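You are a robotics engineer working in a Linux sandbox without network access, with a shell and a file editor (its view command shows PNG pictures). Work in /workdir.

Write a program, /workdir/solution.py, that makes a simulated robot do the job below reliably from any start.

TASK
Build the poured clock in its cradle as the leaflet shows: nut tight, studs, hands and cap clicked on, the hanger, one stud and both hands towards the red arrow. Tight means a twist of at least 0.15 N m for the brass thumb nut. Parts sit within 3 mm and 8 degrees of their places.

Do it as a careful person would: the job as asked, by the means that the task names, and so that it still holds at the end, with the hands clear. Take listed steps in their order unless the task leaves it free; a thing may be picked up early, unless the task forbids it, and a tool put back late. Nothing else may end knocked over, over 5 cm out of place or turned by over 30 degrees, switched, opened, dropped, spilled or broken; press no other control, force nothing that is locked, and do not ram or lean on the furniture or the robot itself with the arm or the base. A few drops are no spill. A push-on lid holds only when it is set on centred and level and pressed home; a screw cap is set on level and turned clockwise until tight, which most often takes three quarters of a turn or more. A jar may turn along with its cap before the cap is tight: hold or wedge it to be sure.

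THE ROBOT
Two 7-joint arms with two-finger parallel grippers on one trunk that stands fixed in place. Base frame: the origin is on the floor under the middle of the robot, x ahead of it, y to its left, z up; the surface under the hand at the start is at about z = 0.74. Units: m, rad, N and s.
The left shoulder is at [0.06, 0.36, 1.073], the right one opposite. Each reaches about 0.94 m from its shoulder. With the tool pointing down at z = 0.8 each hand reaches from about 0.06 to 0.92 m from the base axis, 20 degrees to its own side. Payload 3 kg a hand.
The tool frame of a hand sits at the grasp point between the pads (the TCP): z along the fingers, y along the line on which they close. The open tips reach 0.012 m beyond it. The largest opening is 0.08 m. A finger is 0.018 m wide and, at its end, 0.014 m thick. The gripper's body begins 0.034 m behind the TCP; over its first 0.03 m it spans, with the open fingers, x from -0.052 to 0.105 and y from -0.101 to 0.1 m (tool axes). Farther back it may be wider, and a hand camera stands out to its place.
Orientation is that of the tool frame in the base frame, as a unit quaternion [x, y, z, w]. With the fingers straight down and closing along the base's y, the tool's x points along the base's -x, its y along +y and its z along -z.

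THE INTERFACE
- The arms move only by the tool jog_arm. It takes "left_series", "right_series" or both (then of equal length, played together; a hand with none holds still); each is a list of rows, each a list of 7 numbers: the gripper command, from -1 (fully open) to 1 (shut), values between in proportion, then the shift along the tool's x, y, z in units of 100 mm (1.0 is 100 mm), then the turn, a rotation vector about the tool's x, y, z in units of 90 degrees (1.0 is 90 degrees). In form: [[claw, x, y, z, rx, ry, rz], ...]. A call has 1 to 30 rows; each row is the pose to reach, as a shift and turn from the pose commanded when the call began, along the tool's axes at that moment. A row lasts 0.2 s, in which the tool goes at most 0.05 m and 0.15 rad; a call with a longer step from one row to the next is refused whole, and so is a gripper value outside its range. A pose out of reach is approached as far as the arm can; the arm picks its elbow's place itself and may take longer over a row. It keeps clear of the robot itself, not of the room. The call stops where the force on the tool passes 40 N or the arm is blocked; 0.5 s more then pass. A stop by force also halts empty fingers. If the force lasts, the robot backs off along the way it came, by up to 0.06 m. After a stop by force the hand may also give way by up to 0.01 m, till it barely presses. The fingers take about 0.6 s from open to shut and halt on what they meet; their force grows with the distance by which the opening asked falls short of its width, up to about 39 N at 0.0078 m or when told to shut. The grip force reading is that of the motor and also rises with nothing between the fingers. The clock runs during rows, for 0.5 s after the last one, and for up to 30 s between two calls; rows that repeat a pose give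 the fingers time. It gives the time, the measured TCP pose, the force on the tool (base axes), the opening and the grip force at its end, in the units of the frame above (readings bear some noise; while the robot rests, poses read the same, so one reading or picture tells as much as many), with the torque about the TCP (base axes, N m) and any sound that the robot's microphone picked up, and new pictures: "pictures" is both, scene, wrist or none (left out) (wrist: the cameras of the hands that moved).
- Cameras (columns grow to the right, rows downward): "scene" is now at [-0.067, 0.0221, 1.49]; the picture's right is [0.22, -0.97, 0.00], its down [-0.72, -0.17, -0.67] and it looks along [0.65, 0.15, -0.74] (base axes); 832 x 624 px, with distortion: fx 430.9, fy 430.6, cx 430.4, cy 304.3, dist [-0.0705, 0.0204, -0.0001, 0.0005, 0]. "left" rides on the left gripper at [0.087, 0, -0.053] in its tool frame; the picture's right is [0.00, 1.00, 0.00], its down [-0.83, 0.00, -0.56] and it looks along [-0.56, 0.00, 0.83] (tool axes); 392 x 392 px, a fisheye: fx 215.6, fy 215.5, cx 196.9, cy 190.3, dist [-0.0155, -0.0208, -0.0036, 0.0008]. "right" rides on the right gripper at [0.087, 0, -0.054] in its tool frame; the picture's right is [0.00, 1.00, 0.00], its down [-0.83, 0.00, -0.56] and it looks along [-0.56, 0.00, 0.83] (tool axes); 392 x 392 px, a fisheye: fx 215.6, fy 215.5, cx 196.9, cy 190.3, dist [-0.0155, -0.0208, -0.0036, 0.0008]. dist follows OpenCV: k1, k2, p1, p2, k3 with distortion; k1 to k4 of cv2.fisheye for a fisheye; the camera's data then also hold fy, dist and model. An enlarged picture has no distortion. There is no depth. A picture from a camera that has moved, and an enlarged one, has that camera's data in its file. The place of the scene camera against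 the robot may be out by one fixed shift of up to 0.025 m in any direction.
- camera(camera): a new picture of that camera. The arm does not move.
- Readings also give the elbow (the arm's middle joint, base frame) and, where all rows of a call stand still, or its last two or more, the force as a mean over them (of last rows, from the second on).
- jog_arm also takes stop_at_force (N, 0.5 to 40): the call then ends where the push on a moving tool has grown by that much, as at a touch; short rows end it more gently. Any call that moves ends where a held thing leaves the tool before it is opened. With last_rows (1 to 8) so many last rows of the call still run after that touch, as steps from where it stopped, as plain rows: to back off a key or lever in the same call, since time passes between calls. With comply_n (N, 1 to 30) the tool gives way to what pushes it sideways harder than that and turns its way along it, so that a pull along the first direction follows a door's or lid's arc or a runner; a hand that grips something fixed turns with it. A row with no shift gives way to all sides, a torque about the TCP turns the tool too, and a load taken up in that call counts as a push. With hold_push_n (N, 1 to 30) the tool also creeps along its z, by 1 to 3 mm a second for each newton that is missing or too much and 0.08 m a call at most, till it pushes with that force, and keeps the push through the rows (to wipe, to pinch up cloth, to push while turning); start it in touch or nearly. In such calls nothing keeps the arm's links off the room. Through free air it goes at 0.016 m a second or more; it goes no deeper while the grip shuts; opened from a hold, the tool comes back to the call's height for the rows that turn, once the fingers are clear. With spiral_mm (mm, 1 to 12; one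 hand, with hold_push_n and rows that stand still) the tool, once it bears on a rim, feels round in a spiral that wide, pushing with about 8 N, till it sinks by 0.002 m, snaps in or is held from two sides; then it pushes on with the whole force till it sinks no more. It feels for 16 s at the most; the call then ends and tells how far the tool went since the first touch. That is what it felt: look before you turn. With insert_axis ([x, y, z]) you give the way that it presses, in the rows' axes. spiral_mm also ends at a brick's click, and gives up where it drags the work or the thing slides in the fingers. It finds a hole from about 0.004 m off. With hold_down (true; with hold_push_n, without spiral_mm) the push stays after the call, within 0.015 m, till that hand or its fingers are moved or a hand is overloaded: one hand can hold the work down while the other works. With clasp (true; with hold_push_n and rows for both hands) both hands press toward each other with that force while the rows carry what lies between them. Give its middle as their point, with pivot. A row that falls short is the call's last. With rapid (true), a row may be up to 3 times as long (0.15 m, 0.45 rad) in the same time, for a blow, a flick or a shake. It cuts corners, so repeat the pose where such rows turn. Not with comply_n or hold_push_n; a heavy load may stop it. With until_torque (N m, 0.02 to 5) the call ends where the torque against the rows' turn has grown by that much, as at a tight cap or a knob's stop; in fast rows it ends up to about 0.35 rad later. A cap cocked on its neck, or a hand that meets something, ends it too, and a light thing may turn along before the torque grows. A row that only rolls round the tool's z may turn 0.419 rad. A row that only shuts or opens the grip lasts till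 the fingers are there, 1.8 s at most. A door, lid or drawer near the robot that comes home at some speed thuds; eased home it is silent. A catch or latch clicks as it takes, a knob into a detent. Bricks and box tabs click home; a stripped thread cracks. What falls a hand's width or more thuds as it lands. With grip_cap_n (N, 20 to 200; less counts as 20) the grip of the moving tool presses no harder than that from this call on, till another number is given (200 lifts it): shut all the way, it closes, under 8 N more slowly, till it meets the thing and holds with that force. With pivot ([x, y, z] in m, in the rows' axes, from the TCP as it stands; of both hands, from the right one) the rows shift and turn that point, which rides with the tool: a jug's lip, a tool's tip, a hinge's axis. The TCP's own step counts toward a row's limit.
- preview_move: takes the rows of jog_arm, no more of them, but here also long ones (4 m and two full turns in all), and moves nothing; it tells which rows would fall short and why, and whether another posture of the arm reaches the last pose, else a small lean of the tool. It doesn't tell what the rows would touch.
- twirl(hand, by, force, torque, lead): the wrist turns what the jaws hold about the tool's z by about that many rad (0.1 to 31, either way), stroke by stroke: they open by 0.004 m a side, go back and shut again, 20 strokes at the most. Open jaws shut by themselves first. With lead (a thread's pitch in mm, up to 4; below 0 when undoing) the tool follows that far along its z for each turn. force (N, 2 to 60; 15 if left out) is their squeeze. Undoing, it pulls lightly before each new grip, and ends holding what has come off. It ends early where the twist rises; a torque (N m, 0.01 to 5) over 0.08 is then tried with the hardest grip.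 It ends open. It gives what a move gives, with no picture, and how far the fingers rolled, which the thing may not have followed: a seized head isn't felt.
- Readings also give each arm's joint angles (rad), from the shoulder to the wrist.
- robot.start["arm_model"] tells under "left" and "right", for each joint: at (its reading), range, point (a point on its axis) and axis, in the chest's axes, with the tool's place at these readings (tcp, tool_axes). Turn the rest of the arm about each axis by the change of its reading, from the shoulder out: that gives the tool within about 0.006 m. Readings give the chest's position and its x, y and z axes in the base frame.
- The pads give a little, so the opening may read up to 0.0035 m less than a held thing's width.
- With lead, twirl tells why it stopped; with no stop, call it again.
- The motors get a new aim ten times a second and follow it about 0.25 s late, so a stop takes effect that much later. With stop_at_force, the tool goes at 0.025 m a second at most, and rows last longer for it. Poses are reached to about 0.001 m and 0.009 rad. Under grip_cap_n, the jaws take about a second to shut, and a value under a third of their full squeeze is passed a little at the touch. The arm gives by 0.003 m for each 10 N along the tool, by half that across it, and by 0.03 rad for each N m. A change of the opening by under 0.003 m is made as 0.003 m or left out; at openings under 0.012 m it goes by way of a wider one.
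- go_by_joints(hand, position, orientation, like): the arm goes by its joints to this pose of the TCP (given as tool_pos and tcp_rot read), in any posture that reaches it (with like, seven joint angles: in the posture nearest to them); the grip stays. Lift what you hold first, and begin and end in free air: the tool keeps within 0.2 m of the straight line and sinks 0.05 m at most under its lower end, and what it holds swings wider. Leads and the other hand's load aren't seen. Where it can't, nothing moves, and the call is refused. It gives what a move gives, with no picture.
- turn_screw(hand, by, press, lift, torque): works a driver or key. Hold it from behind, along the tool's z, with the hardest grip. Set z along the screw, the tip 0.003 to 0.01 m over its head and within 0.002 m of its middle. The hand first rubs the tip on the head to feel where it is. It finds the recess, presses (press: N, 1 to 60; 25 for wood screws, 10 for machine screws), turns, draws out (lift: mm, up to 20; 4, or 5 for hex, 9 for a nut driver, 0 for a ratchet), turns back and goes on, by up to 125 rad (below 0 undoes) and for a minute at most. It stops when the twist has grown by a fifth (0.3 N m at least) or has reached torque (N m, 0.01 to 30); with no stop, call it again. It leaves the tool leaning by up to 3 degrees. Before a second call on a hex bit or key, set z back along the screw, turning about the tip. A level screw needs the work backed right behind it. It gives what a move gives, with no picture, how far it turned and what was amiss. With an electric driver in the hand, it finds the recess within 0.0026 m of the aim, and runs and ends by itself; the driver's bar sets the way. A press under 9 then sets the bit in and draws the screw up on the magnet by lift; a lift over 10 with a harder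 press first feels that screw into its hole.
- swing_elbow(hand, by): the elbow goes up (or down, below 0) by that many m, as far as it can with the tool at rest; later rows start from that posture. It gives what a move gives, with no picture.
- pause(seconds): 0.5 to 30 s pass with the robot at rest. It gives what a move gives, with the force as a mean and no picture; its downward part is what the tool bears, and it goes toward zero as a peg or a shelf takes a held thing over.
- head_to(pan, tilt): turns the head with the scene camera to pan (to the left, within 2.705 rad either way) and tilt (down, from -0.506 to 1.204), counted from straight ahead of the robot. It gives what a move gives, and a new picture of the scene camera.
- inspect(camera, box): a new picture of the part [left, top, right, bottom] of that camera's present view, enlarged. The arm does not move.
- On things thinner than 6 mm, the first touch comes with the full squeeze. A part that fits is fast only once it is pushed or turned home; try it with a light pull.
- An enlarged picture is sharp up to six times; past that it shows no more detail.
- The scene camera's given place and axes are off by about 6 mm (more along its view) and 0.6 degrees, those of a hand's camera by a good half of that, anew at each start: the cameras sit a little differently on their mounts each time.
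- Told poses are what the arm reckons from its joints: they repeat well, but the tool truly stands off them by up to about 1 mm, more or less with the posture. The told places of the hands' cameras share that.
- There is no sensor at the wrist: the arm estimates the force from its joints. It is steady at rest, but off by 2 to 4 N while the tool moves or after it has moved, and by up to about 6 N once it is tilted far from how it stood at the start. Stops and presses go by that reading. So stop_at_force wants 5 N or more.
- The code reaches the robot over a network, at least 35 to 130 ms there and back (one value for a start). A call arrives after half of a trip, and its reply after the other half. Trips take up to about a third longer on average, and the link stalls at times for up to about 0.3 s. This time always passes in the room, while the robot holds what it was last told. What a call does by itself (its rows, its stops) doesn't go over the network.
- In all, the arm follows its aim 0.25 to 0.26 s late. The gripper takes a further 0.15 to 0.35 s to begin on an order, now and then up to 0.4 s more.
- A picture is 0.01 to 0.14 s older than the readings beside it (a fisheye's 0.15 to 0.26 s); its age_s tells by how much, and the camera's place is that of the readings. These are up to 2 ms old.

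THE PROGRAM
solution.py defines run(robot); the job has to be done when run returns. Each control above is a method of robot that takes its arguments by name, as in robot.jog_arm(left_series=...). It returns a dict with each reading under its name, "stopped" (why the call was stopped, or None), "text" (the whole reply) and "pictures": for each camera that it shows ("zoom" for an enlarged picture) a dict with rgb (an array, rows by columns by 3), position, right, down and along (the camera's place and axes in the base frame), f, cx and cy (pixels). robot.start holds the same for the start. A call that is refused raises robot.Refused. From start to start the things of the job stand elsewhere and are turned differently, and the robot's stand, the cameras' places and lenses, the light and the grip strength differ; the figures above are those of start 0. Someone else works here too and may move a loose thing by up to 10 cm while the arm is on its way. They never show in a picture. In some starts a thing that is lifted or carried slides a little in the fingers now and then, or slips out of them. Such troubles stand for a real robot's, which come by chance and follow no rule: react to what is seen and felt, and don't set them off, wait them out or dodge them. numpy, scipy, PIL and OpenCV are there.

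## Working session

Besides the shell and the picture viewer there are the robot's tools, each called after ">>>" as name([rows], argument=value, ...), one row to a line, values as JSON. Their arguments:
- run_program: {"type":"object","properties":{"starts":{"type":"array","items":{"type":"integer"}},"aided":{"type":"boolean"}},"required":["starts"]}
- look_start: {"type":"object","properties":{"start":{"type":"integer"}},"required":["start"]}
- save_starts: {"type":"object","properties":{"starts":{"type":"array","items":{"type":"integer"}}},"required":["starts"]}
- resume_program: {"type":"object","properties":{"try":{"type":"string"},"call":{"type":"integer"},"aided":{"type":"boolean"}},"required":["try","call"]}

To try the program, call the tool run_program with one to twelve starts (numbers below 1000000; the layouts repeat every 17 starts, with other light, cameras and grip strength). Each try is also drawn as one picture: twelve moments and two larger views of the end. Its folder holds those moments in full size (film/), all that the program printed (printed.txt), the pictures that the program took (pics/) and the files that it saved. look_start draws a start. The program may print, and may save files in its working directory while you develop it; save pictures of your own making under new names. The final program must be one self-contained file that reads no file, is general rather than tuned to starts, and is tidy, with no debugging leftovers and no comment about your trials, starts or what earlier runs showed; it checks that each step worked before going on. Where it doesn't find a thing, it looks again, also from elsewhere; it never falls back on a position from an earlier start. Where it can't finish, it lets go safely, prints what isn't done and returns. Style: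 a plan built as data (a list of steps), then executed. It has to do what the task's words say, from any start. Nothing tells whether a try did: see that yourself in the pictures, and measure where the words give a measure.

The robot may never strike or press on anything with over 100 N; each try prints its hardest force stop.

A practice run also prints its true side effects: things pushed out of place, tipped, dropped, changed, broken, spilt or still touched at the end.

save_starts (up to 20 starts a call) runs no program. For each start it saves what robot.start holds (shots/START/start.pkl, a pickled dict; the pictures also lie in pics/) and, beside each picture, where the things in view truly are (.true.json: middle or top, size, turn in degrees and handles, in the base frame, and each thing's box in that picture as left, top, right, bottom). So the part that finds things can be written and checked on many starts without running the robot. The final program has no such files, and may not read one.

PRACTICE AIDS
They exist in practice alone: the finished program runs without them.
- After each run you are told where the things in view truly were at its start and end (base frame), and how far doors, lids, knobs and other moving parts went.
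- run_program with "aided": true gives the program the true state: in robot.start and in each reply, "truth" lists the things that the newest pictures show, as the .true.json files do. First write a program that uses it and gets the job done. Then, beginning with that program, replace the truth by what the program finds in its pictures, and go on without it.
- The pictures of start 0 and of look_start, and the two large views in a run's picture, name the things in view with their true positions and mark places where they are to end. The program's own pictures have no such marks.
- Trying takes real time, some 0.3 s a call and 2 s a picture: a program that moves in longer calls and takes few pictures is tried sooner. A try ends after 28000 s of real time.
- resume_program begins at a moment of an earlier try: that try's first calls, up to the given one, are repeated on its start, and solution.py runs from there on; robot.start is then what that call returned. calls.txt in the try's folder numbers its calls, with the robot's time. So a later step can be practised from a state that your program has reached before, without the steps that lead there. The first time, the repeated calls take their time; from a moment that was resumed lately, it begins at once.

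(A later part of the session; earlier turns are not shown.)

>>> run_program(starts=[234,235,236,237,238,239,240,241,242,243,244,245], aided=true)

```text
start 234: the program ran to its end; ended at 1114 s after 502 calls; force stops 0; side effects: none; picture: runs/064_start234/film.png
truly, at the start (base frame, m): clock cradle middle [0.693, 0.08, 0.763], turned -154.0 degrees; black clock movement middle [0.523, 0.412, 0.773], turned 82.0 degrees; poured clock face middle [0.709, 0.368, 0.782], turned -97.0 degrees; brass thumb nut middle [0.514, -0.317, 0.744], turned -164.0 degrees; brass hour stud middle [0.767, -0.166, 0.756], turned 10.0 degrees; brass hour stud middle [0.719, -0.337, 0.756], turned 12.0 degrees; brass hour stud middle [0.691, -0.216, 0.756], turned -100.0 degrees; brass hour stud middle [0.682, -0.279, 0.756], turned -177.0 degrees; short yellow hand middle [0.64, -0.185, 0.759], turned -90.0 degrees; long white hand middle [0.649, -0.245, 0.759], turned -90.0 degrees; red centre cap middle [0.777, -0.37, 0.744], turned 162.0 degrees; clock hand board middle [0.678, -0.25, 0.749], turned -90.0 degrees; clock face board middle [0.66, 0.374, 0.759], turned -97.0 degrees
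truly, at the end (base frame, m): clock cradle middle [0.694, 0.079, 0.763], turned -154.0 degrees; black clock movement middle [0.691, 0.085, 0.794], turned -154.0 degrees; poured clock face middle [0.688, 0.094, 0.789], turned -67.0 degrees; brass thumb nut middle [0.687, 0.093, 0.796], turned -145.0 degrees; brass hour stud middle [0.66, 0.159, 0.794], turned 53.0 degrees; brass hour stud middle [0.623, 0.065, 0.794], turned 55.0 degrees; brass hour stud middle [0.753, 0.122, 0.794], turned -92.0 degrees; brass hour stud middle [0.716, 0.029, 0.794], turned -109.0 degrees; short yellow hand middle [0.695, 0.077, 0.805], turned -154.0 degrees; long white hand middle [0.7, 0.069, 0.811], turned -153.0 degrees; red centre cap middle [0.687, 0.093, 0.818], turned 114.0 degrees; clock face board middle [0.66, 0.374, 0.759], turned -97.0 degrees
fourth stud clicked in: the stud has slipped out of the fingers
The clock is built.

start 235: the program ran to its end; ended at 1145 s after 534 calls; force stops 1, the hardest at 40 N; side effects: none; picture: runs/064_start235/film.png
truly, at the start (base frame, m): clock cradle middle [0.727, -0.038, 0.763], turned 79.0 degrees; black clock movement middle [0.56, 0.28, 0.773], turned 158.0 degrees; poured clock face middle [0.734, 0.273, 0.782], turned -78.0 degrees; brass thumb nut middle [0.448, -0.242, 0.744], turned -168.0 degrees; brass hour stud middle [0.788, -0.258, 0.756], turned -174.0 degrees; brass hour stud middle [0.687, -0.333, 0.756], turned -61.0 degrees; brass hour stud middle [0.819, -0.318, 0.756], turned 61.0 degrees; short yellow hand middle [0.69, -0.235, 0.759], turned -90.0 degrees; long white hand middle [0.699, -0.295, 0.759], turned -90.0 degrees; clock face board middle [0.685, 0.263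, 0.759], turned -78.0 degrees; clock hand board middle [0.728, -0.3, 0.749], turned -90.0 degrees
truly, at the end (base frame, m): clock cradle middle [0.728, -0.039, 0.763], turned 79.0 degrees; black clock movement middle [0.733, -0.04, 0.794], turned 79.0 degrees; poured clock face middle [0.741, -0.042, 0.789], turned -102.0 degrees; brass thumb nut middle [0.741, -0.042, 0.796], turned 172.0 degrees; brass hour stud middle [0.755, 0.028, 0.794], turned 126.0 degrees; brass hour stud middle [0.81, -0.056, 0.794], turned 3.0 degrees; brass hour stud middle [0.671, -0.027, 0.794], turned 145.0 degrees; brass hour stud middle [0.726, -0.111, 0.794], turned 79.0 degrees; short yellow hand middle [0.724, -0.038, 0.805], turned 79.0 degrees; long white hand middle [0.715, -0.037, 0.811], turned 79.0 degrees; red centre cap middle [0.741, -0.042, 0.818], turned 90.0 degrees
second stud clicked in: the stud has slipped out of the fingers
The clock is built.

start 236: the program ran to its end; ended at 1106 s after 489 calls; force stops 1, the hardest at 40 N; side effects: none; picture: runs/064_start236/film.png
truly, at the start (base frame, m): clock cradle middle [0.741, -0.081, 0.763], turned 160.0 degrees; black clock movement middle [0.621, 0.129, 0.773], turned -173.0 degrees; poured clock face middle [0.766, 0.26, 0.782], turned -82.0 degrees; brass thumb nut middle [0.684, -0.314, 0.753], turned -167.0 degrees; brass hour stud middle [0.813, -0.486, 0.747], turned -30.0 degrees; brass hour stud middle [0.867, -0.398, 0.756], turned 32.0 degrees; brass hour stud middle [0.759, -0.397, 0.756], turned -141.0 degrees; brass hour stud middle [0.794, -0.426, 0.756], turned -117.0 degrees; short yellow hand middle [0.74, -0.285, 0.759], turned -90.0 degrees; long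 white hand middle [0.749, -0.345, 0.759], turned -90.0 degrees; red centre cap middle [0.805, -0.302, 0.753], turned -47.0 degrees; clock face board middle [0.716, 0.254, 0.759], turned -82.0 degrees; clock hand board middle [0.778, -0.35, 0.749], turned -90.0 degrees
truly, at the end (base frame, m): clock cradle middle [0.74, -0.081, 0.763], turned 159.0 degrees; black clock movement middle [0.741, -0.076, 0.794], turned 159.0 degrees; poured clock face middle [0.744, -0.067, 0.789], turned -110.0 degrees; brass thumb nut middle [0.744, -0.068, 0.796], turned -164.0 degrees; brass hour stud middle [0.72, -0.134, 0.794], turned -138.0 degrees; brass hour stud middle [0.677, -0.043, 0.794], turned 58.0 degrees; brass hour stud middle [0.811, -0.092, 0.794], turned -114.0 degrees; brass hour stud middle [0.768, -0.001, 0.794], turned -88.0 degrees; short yellow hand middle [0.738, -0.084, 0.805], turned 159.0 degrees; long white hand middle [0.735, -0.093, 0.811], turned 159.0 degrees; red centre cap middle [0.744, -0.068, 0.818], turned -23.0 degrees
The clock is built.

start 237: the program ran to its end; ended at 1465 s after 654 calls; force stops 0; side effects: none; picture: runs/064_start237/film.png
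truly, at the start (base frame, m): clock cradle middle [0.639, 0.116, 0.763], turned 103.0 degrees; black clock movement middle [0.529, 0.363, 0.773], turned 109.0 degrees; poured clock face middle [0.698, 0.428, 0.782], turned -94.0 degrees; brass thumb nut middle [0.546, -0.061, 0.753], turned -43.0 degrees; brass hour stud middle [0.647, -0.171, 0.756], turned -105.0 degrees; brass hour stud middle [0.682, -0.248, 0.756], turned -118.0 degrees; brass hour stud middle [0.694, -0.038, 0.756], turned 65.0 degrees; brass hour stud middle [0.723, -0.246, 0.756], turned 151.0 degrees; short yellow hand middle [0.623, -0.08, 0.759], turned -87.0 degrees; long white hand middle [0.635, -0.14, 0.759], turned -87.0 degrees; red centre cap middle [0.75, -0.149, 0.753], turned -75.0 degrees; clock hand board middle [0.664, -0.143, 0.749], turned -87.0 degrees; clock face board middle [0.648, 0.431, 0.759], turned -94.0 degrees
truly, at the end (base frame, m): clock cradle middle [0.64, 0.117, 0.763], turned 103.0 degrees; black clock movement middle [0.646, 0.117, 0.794], turned 103.0 degrees; poured clock face middle [0.655, 0.12, 0.789], turned 14.0 degrees; brass thumb nut middle [0.654, 0.119, 0.796], turned -32.0 degrees; brass hour stud middle [0.724, 0.137, 0.794], turned -60.0 degrees; brass hour stud middle [0.637, 0.189, 0.794], turned -88.0 degrees; brass hour stud middle [0.673, 0.051, 0.794], turned 65.0 degrees; brass hour stud middle [0.586, 0.102, 0.794], turned 180.0 degrees; short yellow hand middle [0.637, 0.115, 0.805], turned 104.0 degrees; long white hand middle [0.628, 0.113, 0.811], turned 103.0 degrees; red centre cap middle [0.654, 0.119, 0.818], turned -47.0 degrees; clock face board middle [0.648, 0.431, 0.759], turned -94.0 degrees
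nut tight, a stud hole to the arrow: the face has turned away from the arrow
The clock is built.

start 238: the program ran to its end; ended at 1148 s after 556 calls; force stops 0; side effects: none; picture: runs/064_start238/film.png
truly, at the start (base frame, m): clock cradle middle [0.697, 0.156, 0.763], turned 82.0 degrees; black clock movement middle [0.519, 0.473, 0.773], turned 141.0 degrees; poured clock face middle [0.715, 0.483, 0.782], turned -91.0 degrees; brass thumb nut middle [0.518, -0.181, 0.749], turned -162.0 degrees; brass hour stud middle [0.682, -0.274, 0.747], turned 53.0 degrees; brass hour stud middle [0.643, -0.219, 0.756], turned 173.0 degrees; brass hour stud middle [0.749, -0.214, 0.756], turned 124.0 degrees; brass hour stud middle [0.65, -0.114, 0.756], turned -118.0 degrees; short yellow hand middle [0.64, -0.085, 0.759], turned -90.0 degrees; long white hand middle [0.649, -0.145, 0.759], turned -90.0 degrees; red centre cap middle [0.696, -0.203, 0.753], turned -131.0 degrees; clock hand board middle [0.678, -0.15, 0.749], turned -90.0 degrees; clock face board middle [0.665, 0.485, 0.759], turned -91.0 degrees
truly, at the end (base frame, m): clock cradle middle [0.697, 0.156, 0.763], turned 82.0 degrees; black clock movement middle [0.703, 0.155, 0.794], turned 82.0 degrees; poured clock face middle [0.711, 0.153, 0.789], turned -100.0 degrees; brass thumb nut middle [0.712, 0.153, 0.796], turned 155.0 degrees; brass hour stud middle [0.699, 0.083, 0.794], turned -6.0 degrees; brass hour stud middle [0.724, 0.223, 0.794], turned -149.0 degrees; brass hour stud middle [0.641, 0.166, 0.794], turned 144.0 degrees; brass hour stud middle [0.781, 0.141, 0.794], turned -38.0 degrees; short yellow hand middle [0.694, 0.155, 0.805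], turned 85.0 degrees; long white hand middle [0.685, 0.157, 0.811], turned 82.0 degrees; red centre cap middle [0.712, 0.153, 0.818], turned -106.0 degrees; clock face board middle [0.665, 0.485, 0.759], turned -91.0 degrees
The clock is built.

start 239: the program ran to its end; ended at 1311 s after 592 calls; force stops 0; side effects: none; picture: runs/064_start239/film.png
truly, at the start (base frame, m): clock cradle middle [0.645, 0.154, 0.763], turned -64.0 degrees; black clock movement middle [0.381, 0.334, 0.764], turned 19.0 degrees; poured clock face middle [0.728, 0.45, 0.782], turned -90.0 degrees; brass thumb nut middle [0.571, -0.244, 0.753], turned 12.0 degrees; brass hour stud middle [0.72, -0.219, 0.756], turned -16.0 degrees; brass hour stud middle [0.697, -0.051, 0.756], turned 0.0 degrees; brass hour stud middle [0.617, -0.249, 0.756], turned 145.0 degrees; brass hour stud middle [0.74, -0.298, 0.746], turned 28.0 degrees; short yellow hand middle [0.634, -0.081, 0.759], turned -92.0 degrees; long white hand middle [0.641, -0.142, 0.759], turned -92.0 degrees; red centre cap middle [0.842, -0.233, 0.744], turned 88.0 degrees; clock hand board middle [0.669, -0.148, 0.749], turned -92.0 degrees; clock face board middle [0.678, 0.45, 0.759], turned -90.0 degrees
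truly, at the end (base frame, m): clock cradle middle [0.646, 0.154, 0.763], turned -64.0 degrees; black clock movement middle [0.64, 0.15, 0.794], turned -63.0 degrees; poured clock face middle [0.632, 0.147, 0.789], turned -65.0 degrees; brass thumb nut middle [0.632, 0.146, 0.796], turned -54.0 degrees; brass hour stud middle [0.603, 0.211, 0.794], turned -11.0 degrees; brass hour stud middle [0.662, 0.082, 0.794], turned 10.0 degrees; brass hour stud middle [0.697, 0.176, 0.794], turned 169.0 degrees; brass hour stud middle [0.568, 0.117, 0.794], turned -156.0 degrees; short yellow hand middle [0.648, 0.155, 0.805], turned -63.0 degrees; long white hand middle [0.656, 0.158, 0.811], turned -64.0 degrees; red centre cap middle [0.632, 0.146, 0.818], turned 115.0 degrees; clock face board middle [0.678, 0.45, 0.759], turned -90.0 degrees
movement into the nest, hanger to the arrow: the movement has slipped out of the fingers
nut tight, a stud hole to the arrow: the nut has slipped out of the fingers
nut tight, a stud hole to the arrow: the nut is not where it was seen
nut tight, a stud hole to the arrow: the nut has slipped out of the fingers
The clock is built.

start 240: the program ran to its end; ended at 1584 s after 729 calls; force stops 0; side effects: none; picture: runs/064_start240/film.png
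truly, at the start (base frame, m): clock cradle middle [0.724, 0.07, 0.763], turned -105.0 degrees; black clock movement middle [0.605, 0.279, 0.773], turned 65.0 degrees; poured clock face middle [0.76, 0.345, 0.782], turned -85.0 degrees; brass thumb nut middle [0.632, -0.375, 0.75], turned -14.0 degrees; brass hour stud middle [0.741, -0.201, 0.756], turned 4.0 degrees; brass hour stud middle [0.803, -0.28, 0.756], turned -124.0 degrees; brass hour stud middle [0.815, -0.148, 0.756], turned -149.0 degrees; short yellow hand middle [0.675, -0.188, 0.759], turned -86.0 degrees; long white hand middle [0.689, -0.248, 0.759], turned -86.0 degrees; red centre cap middle [0.806, -0.34, 0.753], turned -164.0 degrees; clock hand board middle [0.718, -0.25, 0.749], turned -86.0 degrees; clock face board middle [0.71, 0.341, 0.759], turned -85.0 degrees; clock leaflet middle [0.993, 0.05, 0.873], turned -90.0 degrees
truly, at the end (base frame, m): clock cradle middle [0.725, 0.07, 0.763], turned -105.0 degrees; black clock movement middle [0.718, 0.073, 0.794], turned -105.0 degrees; poured clock face middle [0.71, 0.076, 0.789], turned -108.0 degrees; brass thumb nut middle [0.709, 0.075, 0.796], turned -90.0 degrees; brass hour stud middle [0.777, 0.054, 0.794], turned 12.0 degrees; brass hour stud middle [0.688, 0.008, 0.794], turned -174.0 degrees; brass hour stud middle [0.731, 0.144, 0.794], turned -59.0 degrees; brass hour stud middle [0.642, 0.097, 0.794], turned 42.0 degrees; short yellow hand middle [0.727, 0.071, 0.805], turned -104.0 degrees; long white hand middle [0.736, 0.069, 0.811], turned -104.0 degrees; red centre cap middle [0.709, 0.075, 0.818], turned -134.0 degrees
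nut tight, a stud hole to the arrow: the face has turned away from the arrow
fourth stud clicked in: something is in the way at the stud
fourth stud clicked in: something is in the way at the stud
fourth stud clicked in: something is in the way at the stud
fourth stud clicked in: something is in the way at the stud
fourth stud clicked in: the stud has slipped out of the fingers
The clock is built.

start 241: the program ran to its end; ended at 1022 s after 471 calls; force stops 0; side effects: none; picture: runs/064_start241/film.png
truly, at the start (base frame, m): clock cradle middle [0.678, 0.0, 0.763], turned -90.0 degrees; black clock movement middle [0.503, 0.188, 0.769], turned 115.0 degrees; poured clock face middle [0.728, 0.3, 0.782], turned -90.0 degrees; brass thumb nut middle [0.567, -0.256, 0.753], turned 158.0 degrees; brass hour stud middle [0.761, -0.282, 0.756], turned -11.0 degrees; brass hour stud middle [0.815, -0.265, 0.756], turned -17.0 degrees; brass hour stud middle [0.695, -0.299, 0.756], turned 93.0 degrees; brass hour stud middle [0.683, -0.199, 0.756], turned -173.0 degrees; short yellow hand middle [0.633, -0.233, 0.759], turned -98.0 degrees; long white hand middle [0.634, -0.294, 0.759], turned -98.0 degrees; red centre cap middle [0.734, -0.32, 0.753], turned -162.0 degrees; clock hand board middle [0.662, -0.303, 0.749], turned -98.0 degrees; clock face board middle [0.678, 0.3, 0.759], turned -90.0 degrees
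truly, at the end (base frame, m): clock cradle middle [0.678, 0.0, 0.763], turned -90.0 degrees; black clock movement middle [0.672, -0.001, 0.794], turned -90.0 degrees; poured clock face middle [0.662, -0.001, 0.789], turned -91.0 degrees; brass thumb nut middle [0.663, -0.001, 0.796], turned 154.0 degrees; brass hour stud middle [0.661, -0.072, 0.794], turned 33.0 degrees; brass hour stud middle [0.591, 0.001, 0.794], turned 13.0 degrees; brass hour stud middle [0.664, 0.07, 0.794], turned 123.0 degrees; brass hour stud middle [0.733, -0.002, 0.794], turned -162.0 degrees; short yellow hand middle [0.681, -0.001, 0.805], turned -91.0 degrees; long white hand middle [0.69, -0.001, 0.811], turned -90.0 degrees; red centre cap middle [0.663, -0.001, 0.818], turned -134.0 degrees
The clock is built.

start 242: the program ran to its end; ended at 1116 s after 496 calls; force stops 0; side effects: none; picture: runs/064_start242/film.png
truly, at the start (base frame, m): clock cradle middle [0.694, 0.037, 0.763], turned 104.0 degrees; black clock movement middle [0.513, 0.298, 0.773], turned 48.0 degrees; poured clock face middle [0.676, 0.332, 0.782], turned -97.0 degrees; brass thumb nut middle [0.397, -0.166, 0.744], turned -25.0 degrees; brass hour stud middle [0.739, -0.278, 0.756], turned 111.0 degrees; brass hour stud middle [0.671, -0.357, 0.756], turned -138.0 degrees; brass hour stud middle [0.824, -0.305, 0.756], turned 127.0 degrees; brass hour stud middle [0.711, -0.239, 0.756], turned 102.0 degrees; short yellow hand middle [0.64, -0.185, 0.759], turned -90.0 degrees; long white hand middle [0.649, -0.245, 0.759], turned -90.0 degrees; red centre cap middle [0.686, -0.169, 0.753], turned -86.0 degrees; clock face board middle [0.626, 0.337, 0.759], turned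 -97.0 degrees; clock hand board middle [0.678, -0.25, 0.749], turned -90.0 degrees; clock leaflet middle [0.947, 0.043, 0.873], turned -90.0 degrees
truly, at the end (base frame, m): clock cradle middle [0.694, 0.037, 0.763], turned 104.0 degrees; black clock movement middle [0.7, 0.038, 0.794], turned 104.0 degrees; poured clock face middle [0.708, 0.04, 0.789], turned -76.0 degrees; brass thumb nut middle [0.708, 0.04, 0.796], turned -12.0 degrees; brass hour stud middle [0.692, 0.109, 0.794], turned 150.0 degrees; brass hour stud middle [0.725, -0.029, 0.794], turned -108.0 degrees; brass hour stud middle [0.639, 0.023, 0.794], turned 168.0 degrees; brass hour stud middle [0.777, 0.056, 0.794], turned 111.0 degrees; short yellow hand middle [0.691, 0.036, 0.805], turned 103.0 degrees; long white hand middle [0.682, 0.034, 0.811], turned 102.0 degrees; red centre cap middle [0.708, 0.04, 0.818], turned -46.0 degrees; clock face board middle [0.626, 0.338, 0.759], turned -97.0 degrees
first stud clicked in: the stud has slipped out of the fingers
The clock is built.

start 243: the program ran to its end; ended at 1057 s after 476 calls; force stops 0; side effects: none; picture: runs/064_start243/film.png
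truly, at the start (base frame, m): clock cradle middle [0.747, 0.002, 0.763], turned 0.0 degrees; black clock movement middle [0.568, 0.279, 0.772], turned -101.0 degrees; poured clock face middle [0.774, 0.275, 0.782], turned -89.0 degrees; brass thumb nut middle [0.564, -0.25, 0.749], turned 13.0 degrees; brass hour stud middle [0.666, -0.212, 0.756], turned -35.0 degrees; brass hour stud middle [0.791, -0.406, 0.756], turned -45.0 degrees; short yellow hand middle [0.686, -0.243, 0.759], turned -92.0 degrees; long white hand middle [0.692, -0.303, 0.759], turned -92.0 degrees; clock hand board middle [0.721, -0.309, 0.749], turned -92.0 degrees; clock face board middle [0.724, 0.274, 0.759], turned -89.0 degrees
truly, at the end (base frame, m): clock cradle middle [0.747, 0.002, 0.763], turned 0.0 degrees; black clock movement middle [0.746, -0.005, 0.794], turned 0.0 degrees; poured clock face middle [0.746, -0.013, 0.789], turned -92.0 degrees; brass thumb nut middle [0.746, -0.014, 0.796], turned -30.0 degrees; brass hour stud middle [0.744, -0.084, 0.794], turned -151.0 degrees; brass hour stud middle [0.817, -0.016, 0.794], turned -171.0 degrees; brass hour stud middle [0.749, 0.058, 0.794], turned -102.0 degrees; brass hour stud middle [0.676, -0.011, 0.794], turned -16.0 degrees; short yellow hand middle [0.746, 0.004, 0.805], turned 0.0 degrees; long white hand middle [0.746, 0.013, 0.811], turned 0.0 degrees; red centre cap middle [0.746, -0.014, 0.818], turned -144.0 degrees
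first stud clicked in: the stud is not where it was seen
The clock is built.

start 244: the program ran to its end; ended at 1789 s after 733 calls; force stops 1, the hardest at 40 N; side effects: none; picture: runs/064_start244/film.png
truly, at the start (base frame, m): clock cradle middle [0.686, -0.07, 0.763], turned 90.0 degrees; black clock movement middle [0.539, 0.274, 0.773], turned 166.0 degrees; poured clock face middle [0.7, 0.333, 0.782], turned -100.0 degrees; brass thumb nut middle [0.395, -0.247, 0.744], turned -66.0 degrees; brass hour stud middle [0.842, -0.361, 0.746], turned 92.0 degrees; brass hour stud middle [0.738, -0.201, 0.756], turned -161.0 degrees; brass hour stud middle [0.752, -0.285, 0.756], turned 69.0 degrees; brass hour stud middle [0.785, -0.42, 0.747], turned -42.0 degrees; short yellow hand middle [0.64, -0.235, 0.759], turned -90.0 degrees; long white hand middle [0.649, -0.295, 0.759], turned -90.0 degrees; red centre cap middle [0.724, -0.281, 0.753], turned -14.0 degrees
truly, at the end (base frame, m): clock cradle middle [0.685, -0.07, 0.763], turned 91.0 degrees; black clock movement middle [0.69, -0.07, 0.794], turned 91.0 degrees; poured clock face middle [0.7, -0.07, 0.789], turned -92.0 degrees; brass thumb nut middle [0.699, -0.07, 0.796], turned -70.0 degrees; brass hour stud middle [0.629, -0.068, 0.794], turned -151.0 degrees; brass hour stud middle [0.771, -0.073, 0.794], turned 164.0 degrees; brass hour stud middle [0.703, 0.001, 0.794], turned 16.0 degrees; brass hour stud middle [0.697, -0.141, 0.794], turned -119.0 degrees; short yellow hand middle [0.681, -0.071, 0.805], turned 91.0 degrees; long white hand middle [0.672, -0.071, 0.811], turned 92.0 degrees; red centre cap middle [0.699, -0.07, 0.818], turned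 15.0 degrees; clock face board middle [0.651, 0.343, 0.759], turned -100.0 degrees
nut tight, a stud hole to the arrow: the right arm was stopped: stopped in row 1 (right hand): the force on the tool passed its limit at 40 N (the readings are from after the stop); the commanded pose is now the measured one
nut tight, a stud hole to the arrow: the face has turned away from the arrow
second stud clicked in: the stud is not where it was seen
second stud clicked in: the stud is not in its place
The clock is built.

start 245: the program ran to its end; ended at 1150 s after 518 calls; force stops 0; side effects: none; picture: runs/064_start245/film.png
truly, at the start (base frame, m): clock cradle middle [0.641, 0.084, 0.763], turned -114.0 degrees; black clock movement middle [0.35, 0.275, 0.764], turned 46.0 degrees; poured clock face middle [0.728, 0.35, 0.782], turned -90.0 degrees; brass thumb nut middle [0.545, -0.333, 0.753], turned 19.0 degrees; brass hour stud middle [0.719, -0.198, 0.756], turned 24.0 degrees; brass hour stud middle [0.757, -0.333, 0.756], turned 119.0 degrees; brass hour stud middle [0.645, -0.149, 0.756], turned -38.0 degrees; brass hour stud middle [0.789, -0.35, 0.756], turned 89.0 degrees; short yellow hand middle [0.637, -0.178, 0.759], turned -92.0 degrees; long white hand middle [0.645, -0.238, 0.759], turned -92.0 degrees; red centre cap middle [0.634, -0.287, 0.753], turned 179.0 degrees; clock hand board middle [0.673, -0.244, 0.749], turned -92.0 degrees; clock face board middle [0.678, 0.35, 0.759], turned -90.0 degrees
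truly, at the end (base frame, m): clock cradle middle [0.641, 0.084, 0.763], turned -114.0 degrees; black clock movement middle [0.634, 0.086, 0.794], turned -114.0 degrees; poured clock face middle [0.626, 0.09, 0.789], turned -115.0 degrees; brass thumb nut middle [0.626, 0.09, 0.796], turned 47.0 degrees; brass hour stud middle [0.657, 0.154, 0.794], turned 45.0 degrees; brass hour stud middle [0.596, 0.026, 0.794], turned -114.0 degrees; brass hour stud middle [0.691, 0.059, 0.794], turned -79.0 degrees; brass hour stud middle [0.562, 0.12, 0.794], turned 22.0 degrees; short yellow hand middle [0.643, 0.083, 0.805], turned -112.0 degrees; long white hand middle [0.651, 0.08, 0.811], turned -112.0 degrees; red centre cap middle [0.626, 0.09, 0.818], turned -145.0 degrees
nut tight, a stud hole to the arrow: the nut has slipped out of the fingers
third stud clicked in: the stud has slipped out of the fingers
The clock is built.
```

```bash
cd /workdir; X="lower<insert" dev/lg 064_start240 7 7 | grep -v "s insert" | head -80
```

```text
=== step 7 at call 401 real 1118s: fourth stud clicked in
 survey fac:[719 76] nut:[711 74] stu:[726 142],[685 7],[772 54],[862 -351] yel:[655 -189] whi:[664 -250] cap:[807 -340]
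 obs89 fitted<identify s0.84 [873.4 -354.8 746.1] y0.0 t0.1 d[11.1 -3.7 -8.3] || stud[874, -356, 747]y1t0 cap[806, -340, 753]y-74t0
 route 0.8s right cost 1.46 mid [6,0,9.6] pick [876.7 -354.9 764.2] hd 0 ln -15 rl 0 place [645,97,808] hd 44 ln -15 rl 0
 obs91 spot<sight s0.79 [872.9 -355.5 746.3] y0.0 t0.2 d[0.5 0.7 0.2] || stud[874, -356, 747]y1t0 cap[806, -340, 753]y-74t0
 obs92 spot<sight s0.81 [873.4 -354.6 746,] y0.0 t0.2 d[0.5 0.9 0.3] || stud[874, -356, 747]y1t0 cap[806, -340, 753]y-74t0
417 1008s lower<close_on r [876.3 -354.8 769.2] hd 0 ln -15 rl 0 F[-2,1,-1] w22.4 
418 1010s lower<close_on r [877.1 -354.6 763.5] hd 0 ln -15 rl 0 F[-2,1,3] w22.4 
>>> fourth stud clicked in: something is in the way at the stud
 survey fac:[719 75] nut:[712 74] stu:[727 142],[685 7],[773 53],[873 -356] yel:[655 -189] whi:[664 -250] cap:[807 -340]
 obs93 fitted<identify s0.78 [872.8 -355.2 746.2] y0.0 t0.1 d[0.2 0.4 0.8] || stud[874, -356, 747]y1t0 cap[806, -340, 753]y-74t0
 route 0.6s right cost 1.45 mid [6,0,9.6] pick [876.2 -355.2 764.2] hd 0 ln -15 rl 0 place [645,97,808] hd 44 ln -15 rl 0
 obs95 spot<sight s0.74 [874.1 -354.1 746.2] y0.0 t0.1 d[1.2 1.1 0.1] || stud[874, -356, 747]y1t0 cap[806, -340, 753]y-74t0
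 obs96 spot<sight s0.80 [874.2 -354.6 745.2] y0.0 t0.2 d[0.2 0.5 0.9] || stud[874, -356, 747]y1t0 cap[806, -340, 753]y-74t0
435 1044s lower<close_on r [877.9 -354,769.3] hd 0 ln -15 rl 0 F[-2,2,2] w22.8 
436 1046s lower<close_on r [878.3 -355,763.5] hd 0 ln -15 rl 0 F[-2,2,2] w22.8 TOUCH
>>> fourth stud clicked in: something is in the way at the stud
 survey fac:[719 75] nut:[711 74] stu:[726 142],[685 7],[773 53],[874 -356] yel:[656 -189] whi:[665 -250] cap:[807 -340]
 obs97 fitted<identify s0.82 [873.6 -354.7 746.2] y0.0 t0.1 d[0.4 0.9 0.8] || stud[874, -356, 747]y1t0 cap[806, -340, 753]y-74t0
 route 0.7s right cost 1.46 mid [6,0,9.6] pick [876.9 -354.8 764.2] hd 0 ln -15 rl 0 place [645,97,808] hd 44 ln -15 rl 0
 obs99 spot<sight s0.76 [873.7 -354.4 746.3] y0.0 t0.1 d[0.1 0.4 0.2] || stud[874, -356, 747]y1t0 cap[806, -340, 753]y-74t0
 obs100 spot<sight s0.79 [873.8 -354.7 746.2] y0.0 t0.1 d[0.1 0.3 0.1] || stud[874, -356, 747]y1t0 cap[806, -340, 753]y-74t0
453 1077s lower<close_on r [869.6 -356,768.7] hd 20 ln -10 rl 0 F[-2,1,2] w21.2 
454 1080s lower<close_on r [869.3 -356.1 762.8] hd 20 ln -10 rl 0 F[-1,3,2] w21.2 TOUCH
>>> fourth stud clicked in: something is in the way at the stud
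 survey fac:[719 75] nut:[711 74] stu:[726 141],[685 6],[772 54],[874 -356] yel:[656 -189] whi:[665 -250] cap:[807 -339]
 obs101 fitted<identify s0.84 [873.5 -355.1 746,] y0.0 t0.1 d[0.5 0.6 0.6] || stud[874, -356, 747]y1t0 cap[806, -340, 753]y-74t0
 route 0.7s right cost 1.46 mid [6,0,9.6] pick [876.8 -355.1 764.2] hd 0 ln -15 rl 0 place [645,97,808] hd 44 ln -15 rl 0
 obs103 spot<sight s0.77 [873.8 -354.5 746.2] y0.0 t0.1 d[0.4 0.6 0.1] || stud[874, -356, 747]y1t0 cap[806, -340, 753]y-74t0
 obs104 spot<sight s0.74 [873.9 -354.7 746,] y0.0 t0.1 d[0,0.2 0.2] || stud[874, -356, 747]y1t0 cap[806, -340, 753]y-74t0
471 1113s lower<close_on r [869.3 -355.9 766.8] hd 20 ln -10 rl 0 F[0,1,1] w21.2 
472 1115s lower<close_on r [869.8 -356.1 762.9] hd 20 ln -10 rl 0 F[-1,0,1] w21.2 TOUCH
>>> fourth stud clicked in: something is in the way at the stud
 survey fac:[719 75] nut:[711 74] stu:[726 141],[773 54],[685 7],[874 -356] yel:[656 -189] whi:[665 -250] cap:[807 -339]
 obs105 fitted<identify s0.78 [873.4 -355.2 745.6] y0.0 t0.1 d[0.6 0.4 0.2] || stud[874, -356, 747]y1t0 cap[806, -340, 753]y-74t0
 route 1.6s right cost 2.99 mid [6,0,9.6] pick [875.1 -357.9 761.1] hd -45 ln -20 rl 0 place [644.3 96.4 808.2] hd 44 ln -20 rl 0
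 obs107 spot<sight s0.77 [872.5 -355,746.5] y0.0 t0.2 d[0.9 0.2 0.9] || stud[874, -356, 747]y1t0 cap[806, -340, 753]y-74t0
 obs108 spot<sight s0.63 [873.8 -354.5 745.8] y0.0 t0.1 d[1.3 0.5 0.7] || stud[874, -356, 747]y1t0 cap[806, -340, 753]y-74t0
490 1150s lower<close_on r [873.2 -353.8 765.1] hd -60 ln -20 rl 0 F[-2,2,-1] w20.4 
491 1152s lower<close_on r [873.9 -354.1 756.3] hd -60 ln -20 rl 0 F[0,3,0] w20.4 
 !! stopped in row 27 (right hand): the held thing left the tool; the commanded pose is now the measured one
>>> fourth stud clicked in: the stud has slipped out of the fingers
 survey fac:[719 75] nut:[712 74] stu:[726 141],[772 54],[685 6],[480 -1] yel:[655 -189] whi:[664 -249] cap:[806 -339]
 obs109 fitted<identify s0.92 [477.9 0.4 746.9] y177.2 t90.1 d[-2.5 0.6 1.5] || stud[480, -1, 747]y-166t90 stud[690, 6, 794]y-83t0
 route 5.4s left cost 7.77 mid [-4,0,11] pick [489.5 2.4 755.4] hd -166 ln -20 rl 0 place [634.8 90.4 804.7] hd -151 ln 70 rl 0
 obs111 spot<sight s0.82 [478.6 -1.1 747.1] y-175.6 t90.4 d[0.7 0.7 0.2] || stud[480, -1, 747]y-166t90 stud[690, 6, 794]y-83t0
 obs112 spot<sight s0.78 [478.7 -2,747,] y-175.6 t90.4 d[0.1 0.9 0.1] || stud[480, -1, 747]y-166t90 stud[690, 6, 794]y-83t0
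516 1217s lower<close_on l [489.8 0.5 764,] hd -166 ln -20 rl 0 F[-2,1,0] w22.8 
517 1218s lower<close_on l [490.4 1,755.7] hd -166 ln -20 rl 0 F[-2,0,1] w22.8 
 obs113 see_load<spot s0.68 [-8.1 0.3 12.6] y-180.0 t110.0 d[0,0.3 0.1]
 obs114 spot<sight s0.85 [642.7 94.6 791.6] y163.8 t0.0 d[0,0.1 0.1] || stud[625, 85, 805]y134t0 nut[710, 74, 796]y0t0
 obs115 spot<glance s0.68 [642,96,793.4] y163.8 t0.2 d[0.6 1.4 1.3] || stud[643, 95, 795]y132t0 nut[710, 74, 796]y1t0
560 1287s lower<press r [689.6 88.7 816.6] hd 74 ln -10 rl 3 F[-2,3,0] w80.0 
561 1289s lower<press r [690.2 88.2 813.7] hd 74 ln -10 rl 3 F[-2,4,1] w80.0 TOUCH
 obs116 spot<glance s0.70 [642.2 95.6 792.8] y163.8 t0.2 d[0.5 1,0.6] || stud[643, 95, 794]y133t0 nut[710, 74, 796]y0t0
=== step 8 at call 567 real 1441s: yellow hand clicked on, to the arrow
```

```bash
cd /workdir; X="lower<insert" W=170 dev/lg 064_start244 3 3 | grep -v "s insert" | head -90
```

```text
=== step 3 at call 79 real 183s: nut tight, a stud hole to the arrow
 survey fac:[709 -73] nut:[391 -247] stu:[746 -286],[823 -357],[779 -422],[733 -201],[691 -71] yel:[617 -236] whi:[620 -297] cap:[591 -71],[719 -282]
 obs24 fitted<identify s0.89 [395,-247,740.2] y0.0 t0.0 d[4.2 0.4 0.2] || nut[395, -247, 744]y24t0 yellow[640, -235, 759]y0t0
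 route 0.1s right cost 0.93 mid [0,0,10.3] pick [394.9 -247,754.8] hd 15 ln 0 rl 0 place [701.2 -69.3 812.7] hd 0 ln 0 rl 0
 obs26 spot<sight s0.86 [394.9 -247.5 740.5] y0.0 t0.1 d[0.1 0.5 0.3] || nut[395, -247, 744]y24t0 yellow[640, -235, 759]y0t0
 obs27 spot<sight s0.86 [394.8 -246.7 740.1] y0.0 t0.1 d[0.1 0.8 0.4] || nut[395, -247, 744]y24t0 yellow[640, -235, 759]y0t0
94 199s lower<close_on r [395.2 -246.5 762.7] hd 15 ln 0 rl 0 F[0,1,0] w32.0 
95 201s lower<close_on r [394.5 -246.7 754.9] hd 15 ln 0 rl 0 F[0,0,0] w32.0 
 obs28 see_load<spot s0.92 [0.4 0.3 15,] y-180.0 t179.2 d[0.1 0.3 0,]
 obs29 spot<sight s0.71 [702.4 -72.1 792.7] y-179.6 t0.0 d[1.2 -2.8 0,] || face[703, -71, 789]y-13t0 movement[693, -71, 794]y-180t0
 obs30 see_load<spot s0.87 [0.4 0.2 15.1] y-180.0 t179.6 d[0,0,0.1]
 obs31 spot<sight s0.69 [701.9 -70.7 792,] y-179.6 t0.0 d[0.5 1.4 0.7] || face[703, -71, 789]y-13t0 movement[693, -71, 794]y-180t0
>>> nut tight, a stud hole to the arrow: the right arm was stopped: stopped in row 1 (right hand): the force on the tool passed its limit at 40 N (the readings are from a
 survey fac:[709 -71] nut:[706 -71] stu:[748 -284],[780 -419],[824 -354],[734 -201] yel:[618 -235] whi:[623 -296] cap:[592 -70],[721 -280]
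 obs32 locate_nut<look_into s0.75 [701.3 -70.2 744.7] y-179.6 t0.0 d[0,0.9 2,] || cradle[686, -70, 763]y-180t0 face[702, -71, 789]y-13t0
 obs34 locate_nut<screw s0.75 [701.4 -70.1 744.7] y-179.6 t0.0 d[0.1 0.8 2,] || cradle[686, -70, 763]y-180t0 face[702, -71, 789]y-13t0
123 254s lower<screw r [701.8 -69.6 815.2] hd 24 ln 0 rl 0 F[-1,1,0] w32.3 
124 256s lower<screw r [701.6 -70.4 806.5] hd 24 ln 0 rl 0 F[-1,0,0] w32.3 
125 294s screw<fit_nut r [700.5 -70.2 807.1] hd 73 ln 0 rl 0 F[-1,0,-2] w34.0 it turns too hard, or the strokes slip, at about 0.48 N m rolled -4.294 M[0.02, 0.04, 0.05]
 !! stopped: it turns too hard, or the strokes slip, at about 0.48 N m
 obs36 read_skew<align_face s0.95 [701.5 -69.5 785.9] y-179.6 t0.0 d[0.3 0.2 0.8] || face[701, -70, 789]y-13t0 movement[692, -70, 794]y-178t0
 skew -12.5 (clock y-179.6)
135 309s lower<align_face r [702,-69.3 808.3] hd 18 ln 0 rl 0 F[-1,-1,-1] w70.0 
136 311s lower<align_face r [702.1 -69.4 804.3] hd 18 ln 0 rl 0 F[-2,-2,-1] w70.0 TOUCH
137 313s align_face<fit_nut r [702.6 -68.7 804.2] hd 31 ln 0 rl 0 F[-1,-1,3] w70.0 
 obs38 read_skew<align_face s0.93 [701.8 -69,785.8] y-179.6 t0.0 d[0.3 0.4 0.1] || face[701, -69, 789]y0t0 movement[692, -70, 794]y-178t0
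 skew 0.5 (clock y-179.6)
 obs40 locate_nut<screw s0.75 [700.8 -69.8 744.9] y-179.6 t0.0 d[-1.1 0.7 3.1] || cradle[686, -70, 763]y-179t0 face[701, -69, 789]y0t0
150 331s lower<screw r [700.5 -69.6 814.3] hd 25 ln 0 rl 0 F[0,-2,1] w32.6 
151 333s lower<screw r [700.6 -69.5 806.5] hd 25 ln 0 rl 0 F[0,0,0] w32.6 
152 363s screw<fit_nut r [700.4 -71,805.9] hd 23 ln 1 rl 0 F[-1,-2,0] w34.7 rolled 6.301 M[0.18, 0.3, 0.04]
153 364s lower<screw r [700.6 -69.6 806.6] hd 23 ln 0 rl 0 F[0,-1,-1] w34.7 
154 394s screw<fit_nut r [700.6 -70.2 806.2] hd 22 ln 0 rl 0 F[0,1,1] w34.7 rolled 6.301 M[0.03, 0.04, 0.01]
155 395s lower<screw r [700.5 -70.2 806.2] hd 22 ln 0 rl 0 F[0,1,1] w34.7 
156 425s screw<fit_nut r [700.7 -70.2 805.6] hd 21 ln 0 rl 0 F[0,-1,0] w34.7 rolled 6.301 M[0.05, 0.19, 0.11]
157 426s lower<screw r [700.6 -70,805.8] hd 21 ln 0 rl 0 F[0,1,-1] w34.7 
158 456s screw<fit_nut r [700.7 -70.5 805.1] hd 20 ln 0 rl 1 F[1,0,-1] w34.7 rolled 6.301 M[0.1, 0.13, 0.01]
159 457s lower<screw r [700.6 -70.5 805.9] hd 20 ln 0 rl 0 F[1,0,0] w34.7 
160 487s screw<fit_nut r [701.4 -69.8 805.2] hd 18 ln 1 rl 0 F[1,0,-1] w34.7 rolled 6.301 M[0.09, 0.07, 0.12]
161 488s lower<screw r [700.2 -69.8 806.2] hd 18 ln 0 rl 0 F[0,0,-1] w34.7 
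162 518s screw<fit_nut r [699.4 -70,805.8] hd 17 ln 0 rl 0 F[-1,-1,-1] w34.7 rolled 6.301 M[0.22, 0.22, 0.17]
163 519s lower<screw r [701.5 -70,805.7] hd 17 ln 0 rl 0 F[-1,-1,-2] w34.7 
164 532s screw<fit_nut r [701.7 -70,805.7] hd 9 ln 0 rl 0 F[0,0,0] w34.7 the twist at the wrist rose to the torque asked for rolled 0.035 M[0.16, 0.01, 0.07]
165 533s lower<screw r [700.7 -69.9 805.7] hd 9 ln 0 rl 0 F[0,-1,0] w34.7 
166 546s screw<fit_nut r [701.1 -70.1 805.8] hd 2 ln 0 rl 0 F[0,0,0] w34.7 the twist at the wrist rose to the torque asked for rolled 0.035 M[0.06, 0.03, 0.08]
 obs42 locate_nut<fit_nut s0.83 [700.3 -69.9 740,] y-179.6 t0.0 d[-1.6 0.9 -1.8] || cradle[685, -70, 763]y-179t0 face[700, -70, 789]y-3t0
 obs44 read_skew<fit_nut s0.95 [701,-70.1 786,] y-179.6 t0.0 d[0.9 -1.1 0.2] || face[700, -70, 789]y-3t0 nut[700, -70, 796]y21t0
 skew -3.5 (clock y-179.6)
>>> nut tight, a stud hole to the arrow: the face has turned away from the arrow
 survey fac:[707 -70] nut:[700 -70] stu:[780 -419],[747 -284],[734 -201],[824 -355] yel:[618 -235] whi:[623 -296] cap:[591 -71],[721 -280]
 obs46 locate_nut<look_into s0.86 [700.5 -70.1 740.2] y-179.6 t0.0 d[0.5 0,-1.8] || cradle[685, -70, 763]y-179t0 face[700, -70, 789]y-3t0
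 obs48 locate_nut<screw s0.85 [700.6 -70,740.1] y-179.6 t0.0 d[0.3 0.1 -1.9] || cradle[685, -70, 763]y-179t0 face[700, -70, 789]y-3t0
195 594s lower<screw r [700.6 -69.9 814.1] hd 24 ln 0 rl 0 F[-1,0,1] w32.0 
196 596s lower<screw r [700.5 -69.8 806.6] hd 24 ln 0 rl 0 F[0,-1,-1] w32.0 
197 629s screw<fit_nut r [700,-70.5 808.3] hd -155 ln 0 rl 0 F[-1,-1,0] w34.3 rolled -6.301 M[0.18, 0.33, 0.12]
 obs50 read_skew<align_face s0.96 [701.2 -70.4 786,] y-179.6 t0.0 d[0.2 0.3 0,] || face[700, -70, 789]y-2t0 nut[700, -70, 797]y8t0
 skew -2.5 (clock y-179.6)
208 650s lower<align_face r [701.6 -70.5 808.4] hd 23 ln 0 rl 0 F[0,-1,-2] w70.0 
209 652s lower<align_face r [701.3 -70.5 804.3] hd 23 ln 0 rl 0 F[-1,0,0] w70.0 TOUCH
210 653s align_face<fit_nut r [701.3 -70.1 804.3] hd 25 ln 0 rl 0 F[0,0,2] w70.0 
 obs52 read_skew<align_face s0.96 [701.1 -70,785.9] y-179.6 t0.0 d[0,0.4 0.1] || face[701, -70, 789]y-1t0 nut[700, -70, 797]y8t0
 skew 0.5 (clock y-179.6)
 obs54 locate_nut<screw s0.83 [700.6 -69.9 740.8] y-179.6 t0.0 d[0.6 0.1 -1.1] || cradle[685, -70, 763]y-179t0 face[701, -70, 789]y-1t0
223 672s lower<screw r [700.1 -70.2 814.5] hd 24 ln 0 rl 0 F[0,0,-2] w32.3 
224 674s lower<screw r [700.5 -69.8 806.3] hd 24 ln 0 rl 0 F[0,-1,0] w32.3 
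225 712s screw<fit_nut r [700.5 -69.6 805.8] hd 39 ln 0 rl 0 F[-1,0,0] w34.7 the twist at the wrist rose to the torque asked for rolled 5.637 M[0.16, 0.3, 0.03]
226 713s lower<screw r [700.5 -69.6 805.8] hd 39 ln 0 rl 0 F[-1,0,0] w34.7 
227 725s screw<fit_nut r [700,-70,806] hd 31 ln 0 rl 0 F[-2,-2,-1] w34.7 the twist at the wrist rose to the torque asked for rolled 0.035 M[0.17, 0.34, 0.08]
 obs56 locate_nut<fit_nut s0.85 [700.4 -69.6 740.2] y-179.6 t0.0 d[0.8 0.4 -1.7] || cradle[685, -70, 763]y-179t0 face[700, -70, 789]y-2t0
 obs58 read_skew<fit_nut s0.96 [700.8 -69.8 786.3] y-179.6 t0.0 d[0.3 0.2 0.4] || face[700, -70, 789]y-2t0 nut[700, -70, 796]y21t0
 skew -1.5 (clock y-179.6)
=== step 4 at call 238 real 864s: first stud clicked in
```

```bash
cd /workdir; sed -n '/^9[6-9] /p;/^10[0-9] /p;/^11[0-2] /p' runs/064_start244/log.txt | cut -c1-190; sed -n '/^41[3-9] /p;/^42[0-1] /p' runs/064_start240/log.txt | cut -c1-190; dev/ob 064_start240 "[89,90,91,92]" 2 500
```

```text
96 203s grip<close_on r [ 394.5 -246.7  755. ] hd 15 ln 0 rl -0 F[-0.  0. -0.] w21.4  
97 204s rise<pick r [ 394.4 -246.5  785.3] hd 15 ln 0 rl -0 F[-1. -2. -2.] w21.4  
98 208s travel<sight r [701.1 -69.6 851.5] hd 110 ln -0 rl 0 F[ 0.  0. -1.] w21.4   J[-0.2  0.9  0.8  1.5 -0.7  1.  -1.1] e1.22
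100 212s travel<sight r [701.  -68.8 838. ] hd 30 ln -0 rl 0 F[-1. -1. -1.] w21.4   J[-0.   0.9  0.6  1.5 -0.5  0.9  0.2] e1.23
102 214s insert<seat_part r [701.8 -71.3 834.7] hd 30 ln 0 rl -0 F[-1.  0. -2.] w21.4  
103 218s lower<insert r [701.8 -70.7 812.3] hd 30 ln 0 rl -0 F[-2.  0. -3.] w21.4  
104 219s grip<screw r [702.3 -70.6 813.1] hd 30 ln 0 rl -0 F[ 0. -1. -2.] w24.5 stopped in row 1 (right hand): the force on the tool passed  
105 220s let_go<recover r [702.2 -70.8 813. ] hd 30 ln 0 rl -0 F[ 0. -1. -2.] w34.3  
106 222s rise<let_go r [701.5 -70.6 842.5] hd 30 ln 0 rl -0 F[-0. -2. -2.] w34.3  
107 228s travel<park r [ 371.6 -493.8  999.4] hd -12 ln -0 rl 0 F[ 0.  1. -1.] w34.3   J[-0.7 -0.6  0.3  2.8  0.2  0.9 -0.4] e1.38
108 230s travel<park r [ 341.2 -500.2 1010.3] hd -15 ln 0 rl -0 F[-1. -1. -0.] w34.3   J[-0.8 -0.7  0.3  2.9  0.2  1.  -0.4] e1.36
111 232s travel<examine r [ 341.2 -500.2 1010.3] hd -15 ln 0 rl -0 F[-1. -1.  0.] w34.3   J[-0.8 -0.7  0.3  2.9  0.2  1.  -0.4] e1.36
112 239s travel<examine r [ 728.7 -117.7  904.5] hd 63 ln 0 rl -0 F[-1. -1. -0.] w79.9   J[-0.1  0.8  0.6  1.5 -0.5  1.  -0.5] e1.25
414 1005s travel<sight r [ 876.9 -354.8  789.2] hd 0 ln -15 rl -0 F[-1.  2. -1.] w33.6   J[-0.1  1.1  0.1  1.1 -0.2  0.7  0.1] e1.13
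416 1007s grip<close_on r [ 877.  -354.8  789.3] hd 0 ln -15 rl -0 F[-1.  2. -1.] w22.4  
417 1008s lower<close_on r [ 876.3 -354.8  769.2] hd 0 ln -15 rl -0 F[-2.  1. -1.] w22.4  
418 1010s lower<close_on r [ 877.1 -354.6  763.5] hd 0 ln -15 rl 0 F[-2.  1.  3.] w22.4  
419 1012s let_go<recover r [ 876.8 -355.3  763.3] hd 0 ln -15 rl 0 F[-1.  0.  4.] w32.4  
420 1013s rise<let_go r [ 876.2 -355.7  792.7] hd 0 ln -15 rl 0 F[-2. -0. -0.] w32.4  
421 1020s travel<park r [ 339.5 -499.9 1008.7] hd -15 ln -0 rl 0 F[ 1.  1. -0.] w32.4   J[-0.5 -0.7  0.1  2.9  0.1  1.  -0.3] e1.37
```

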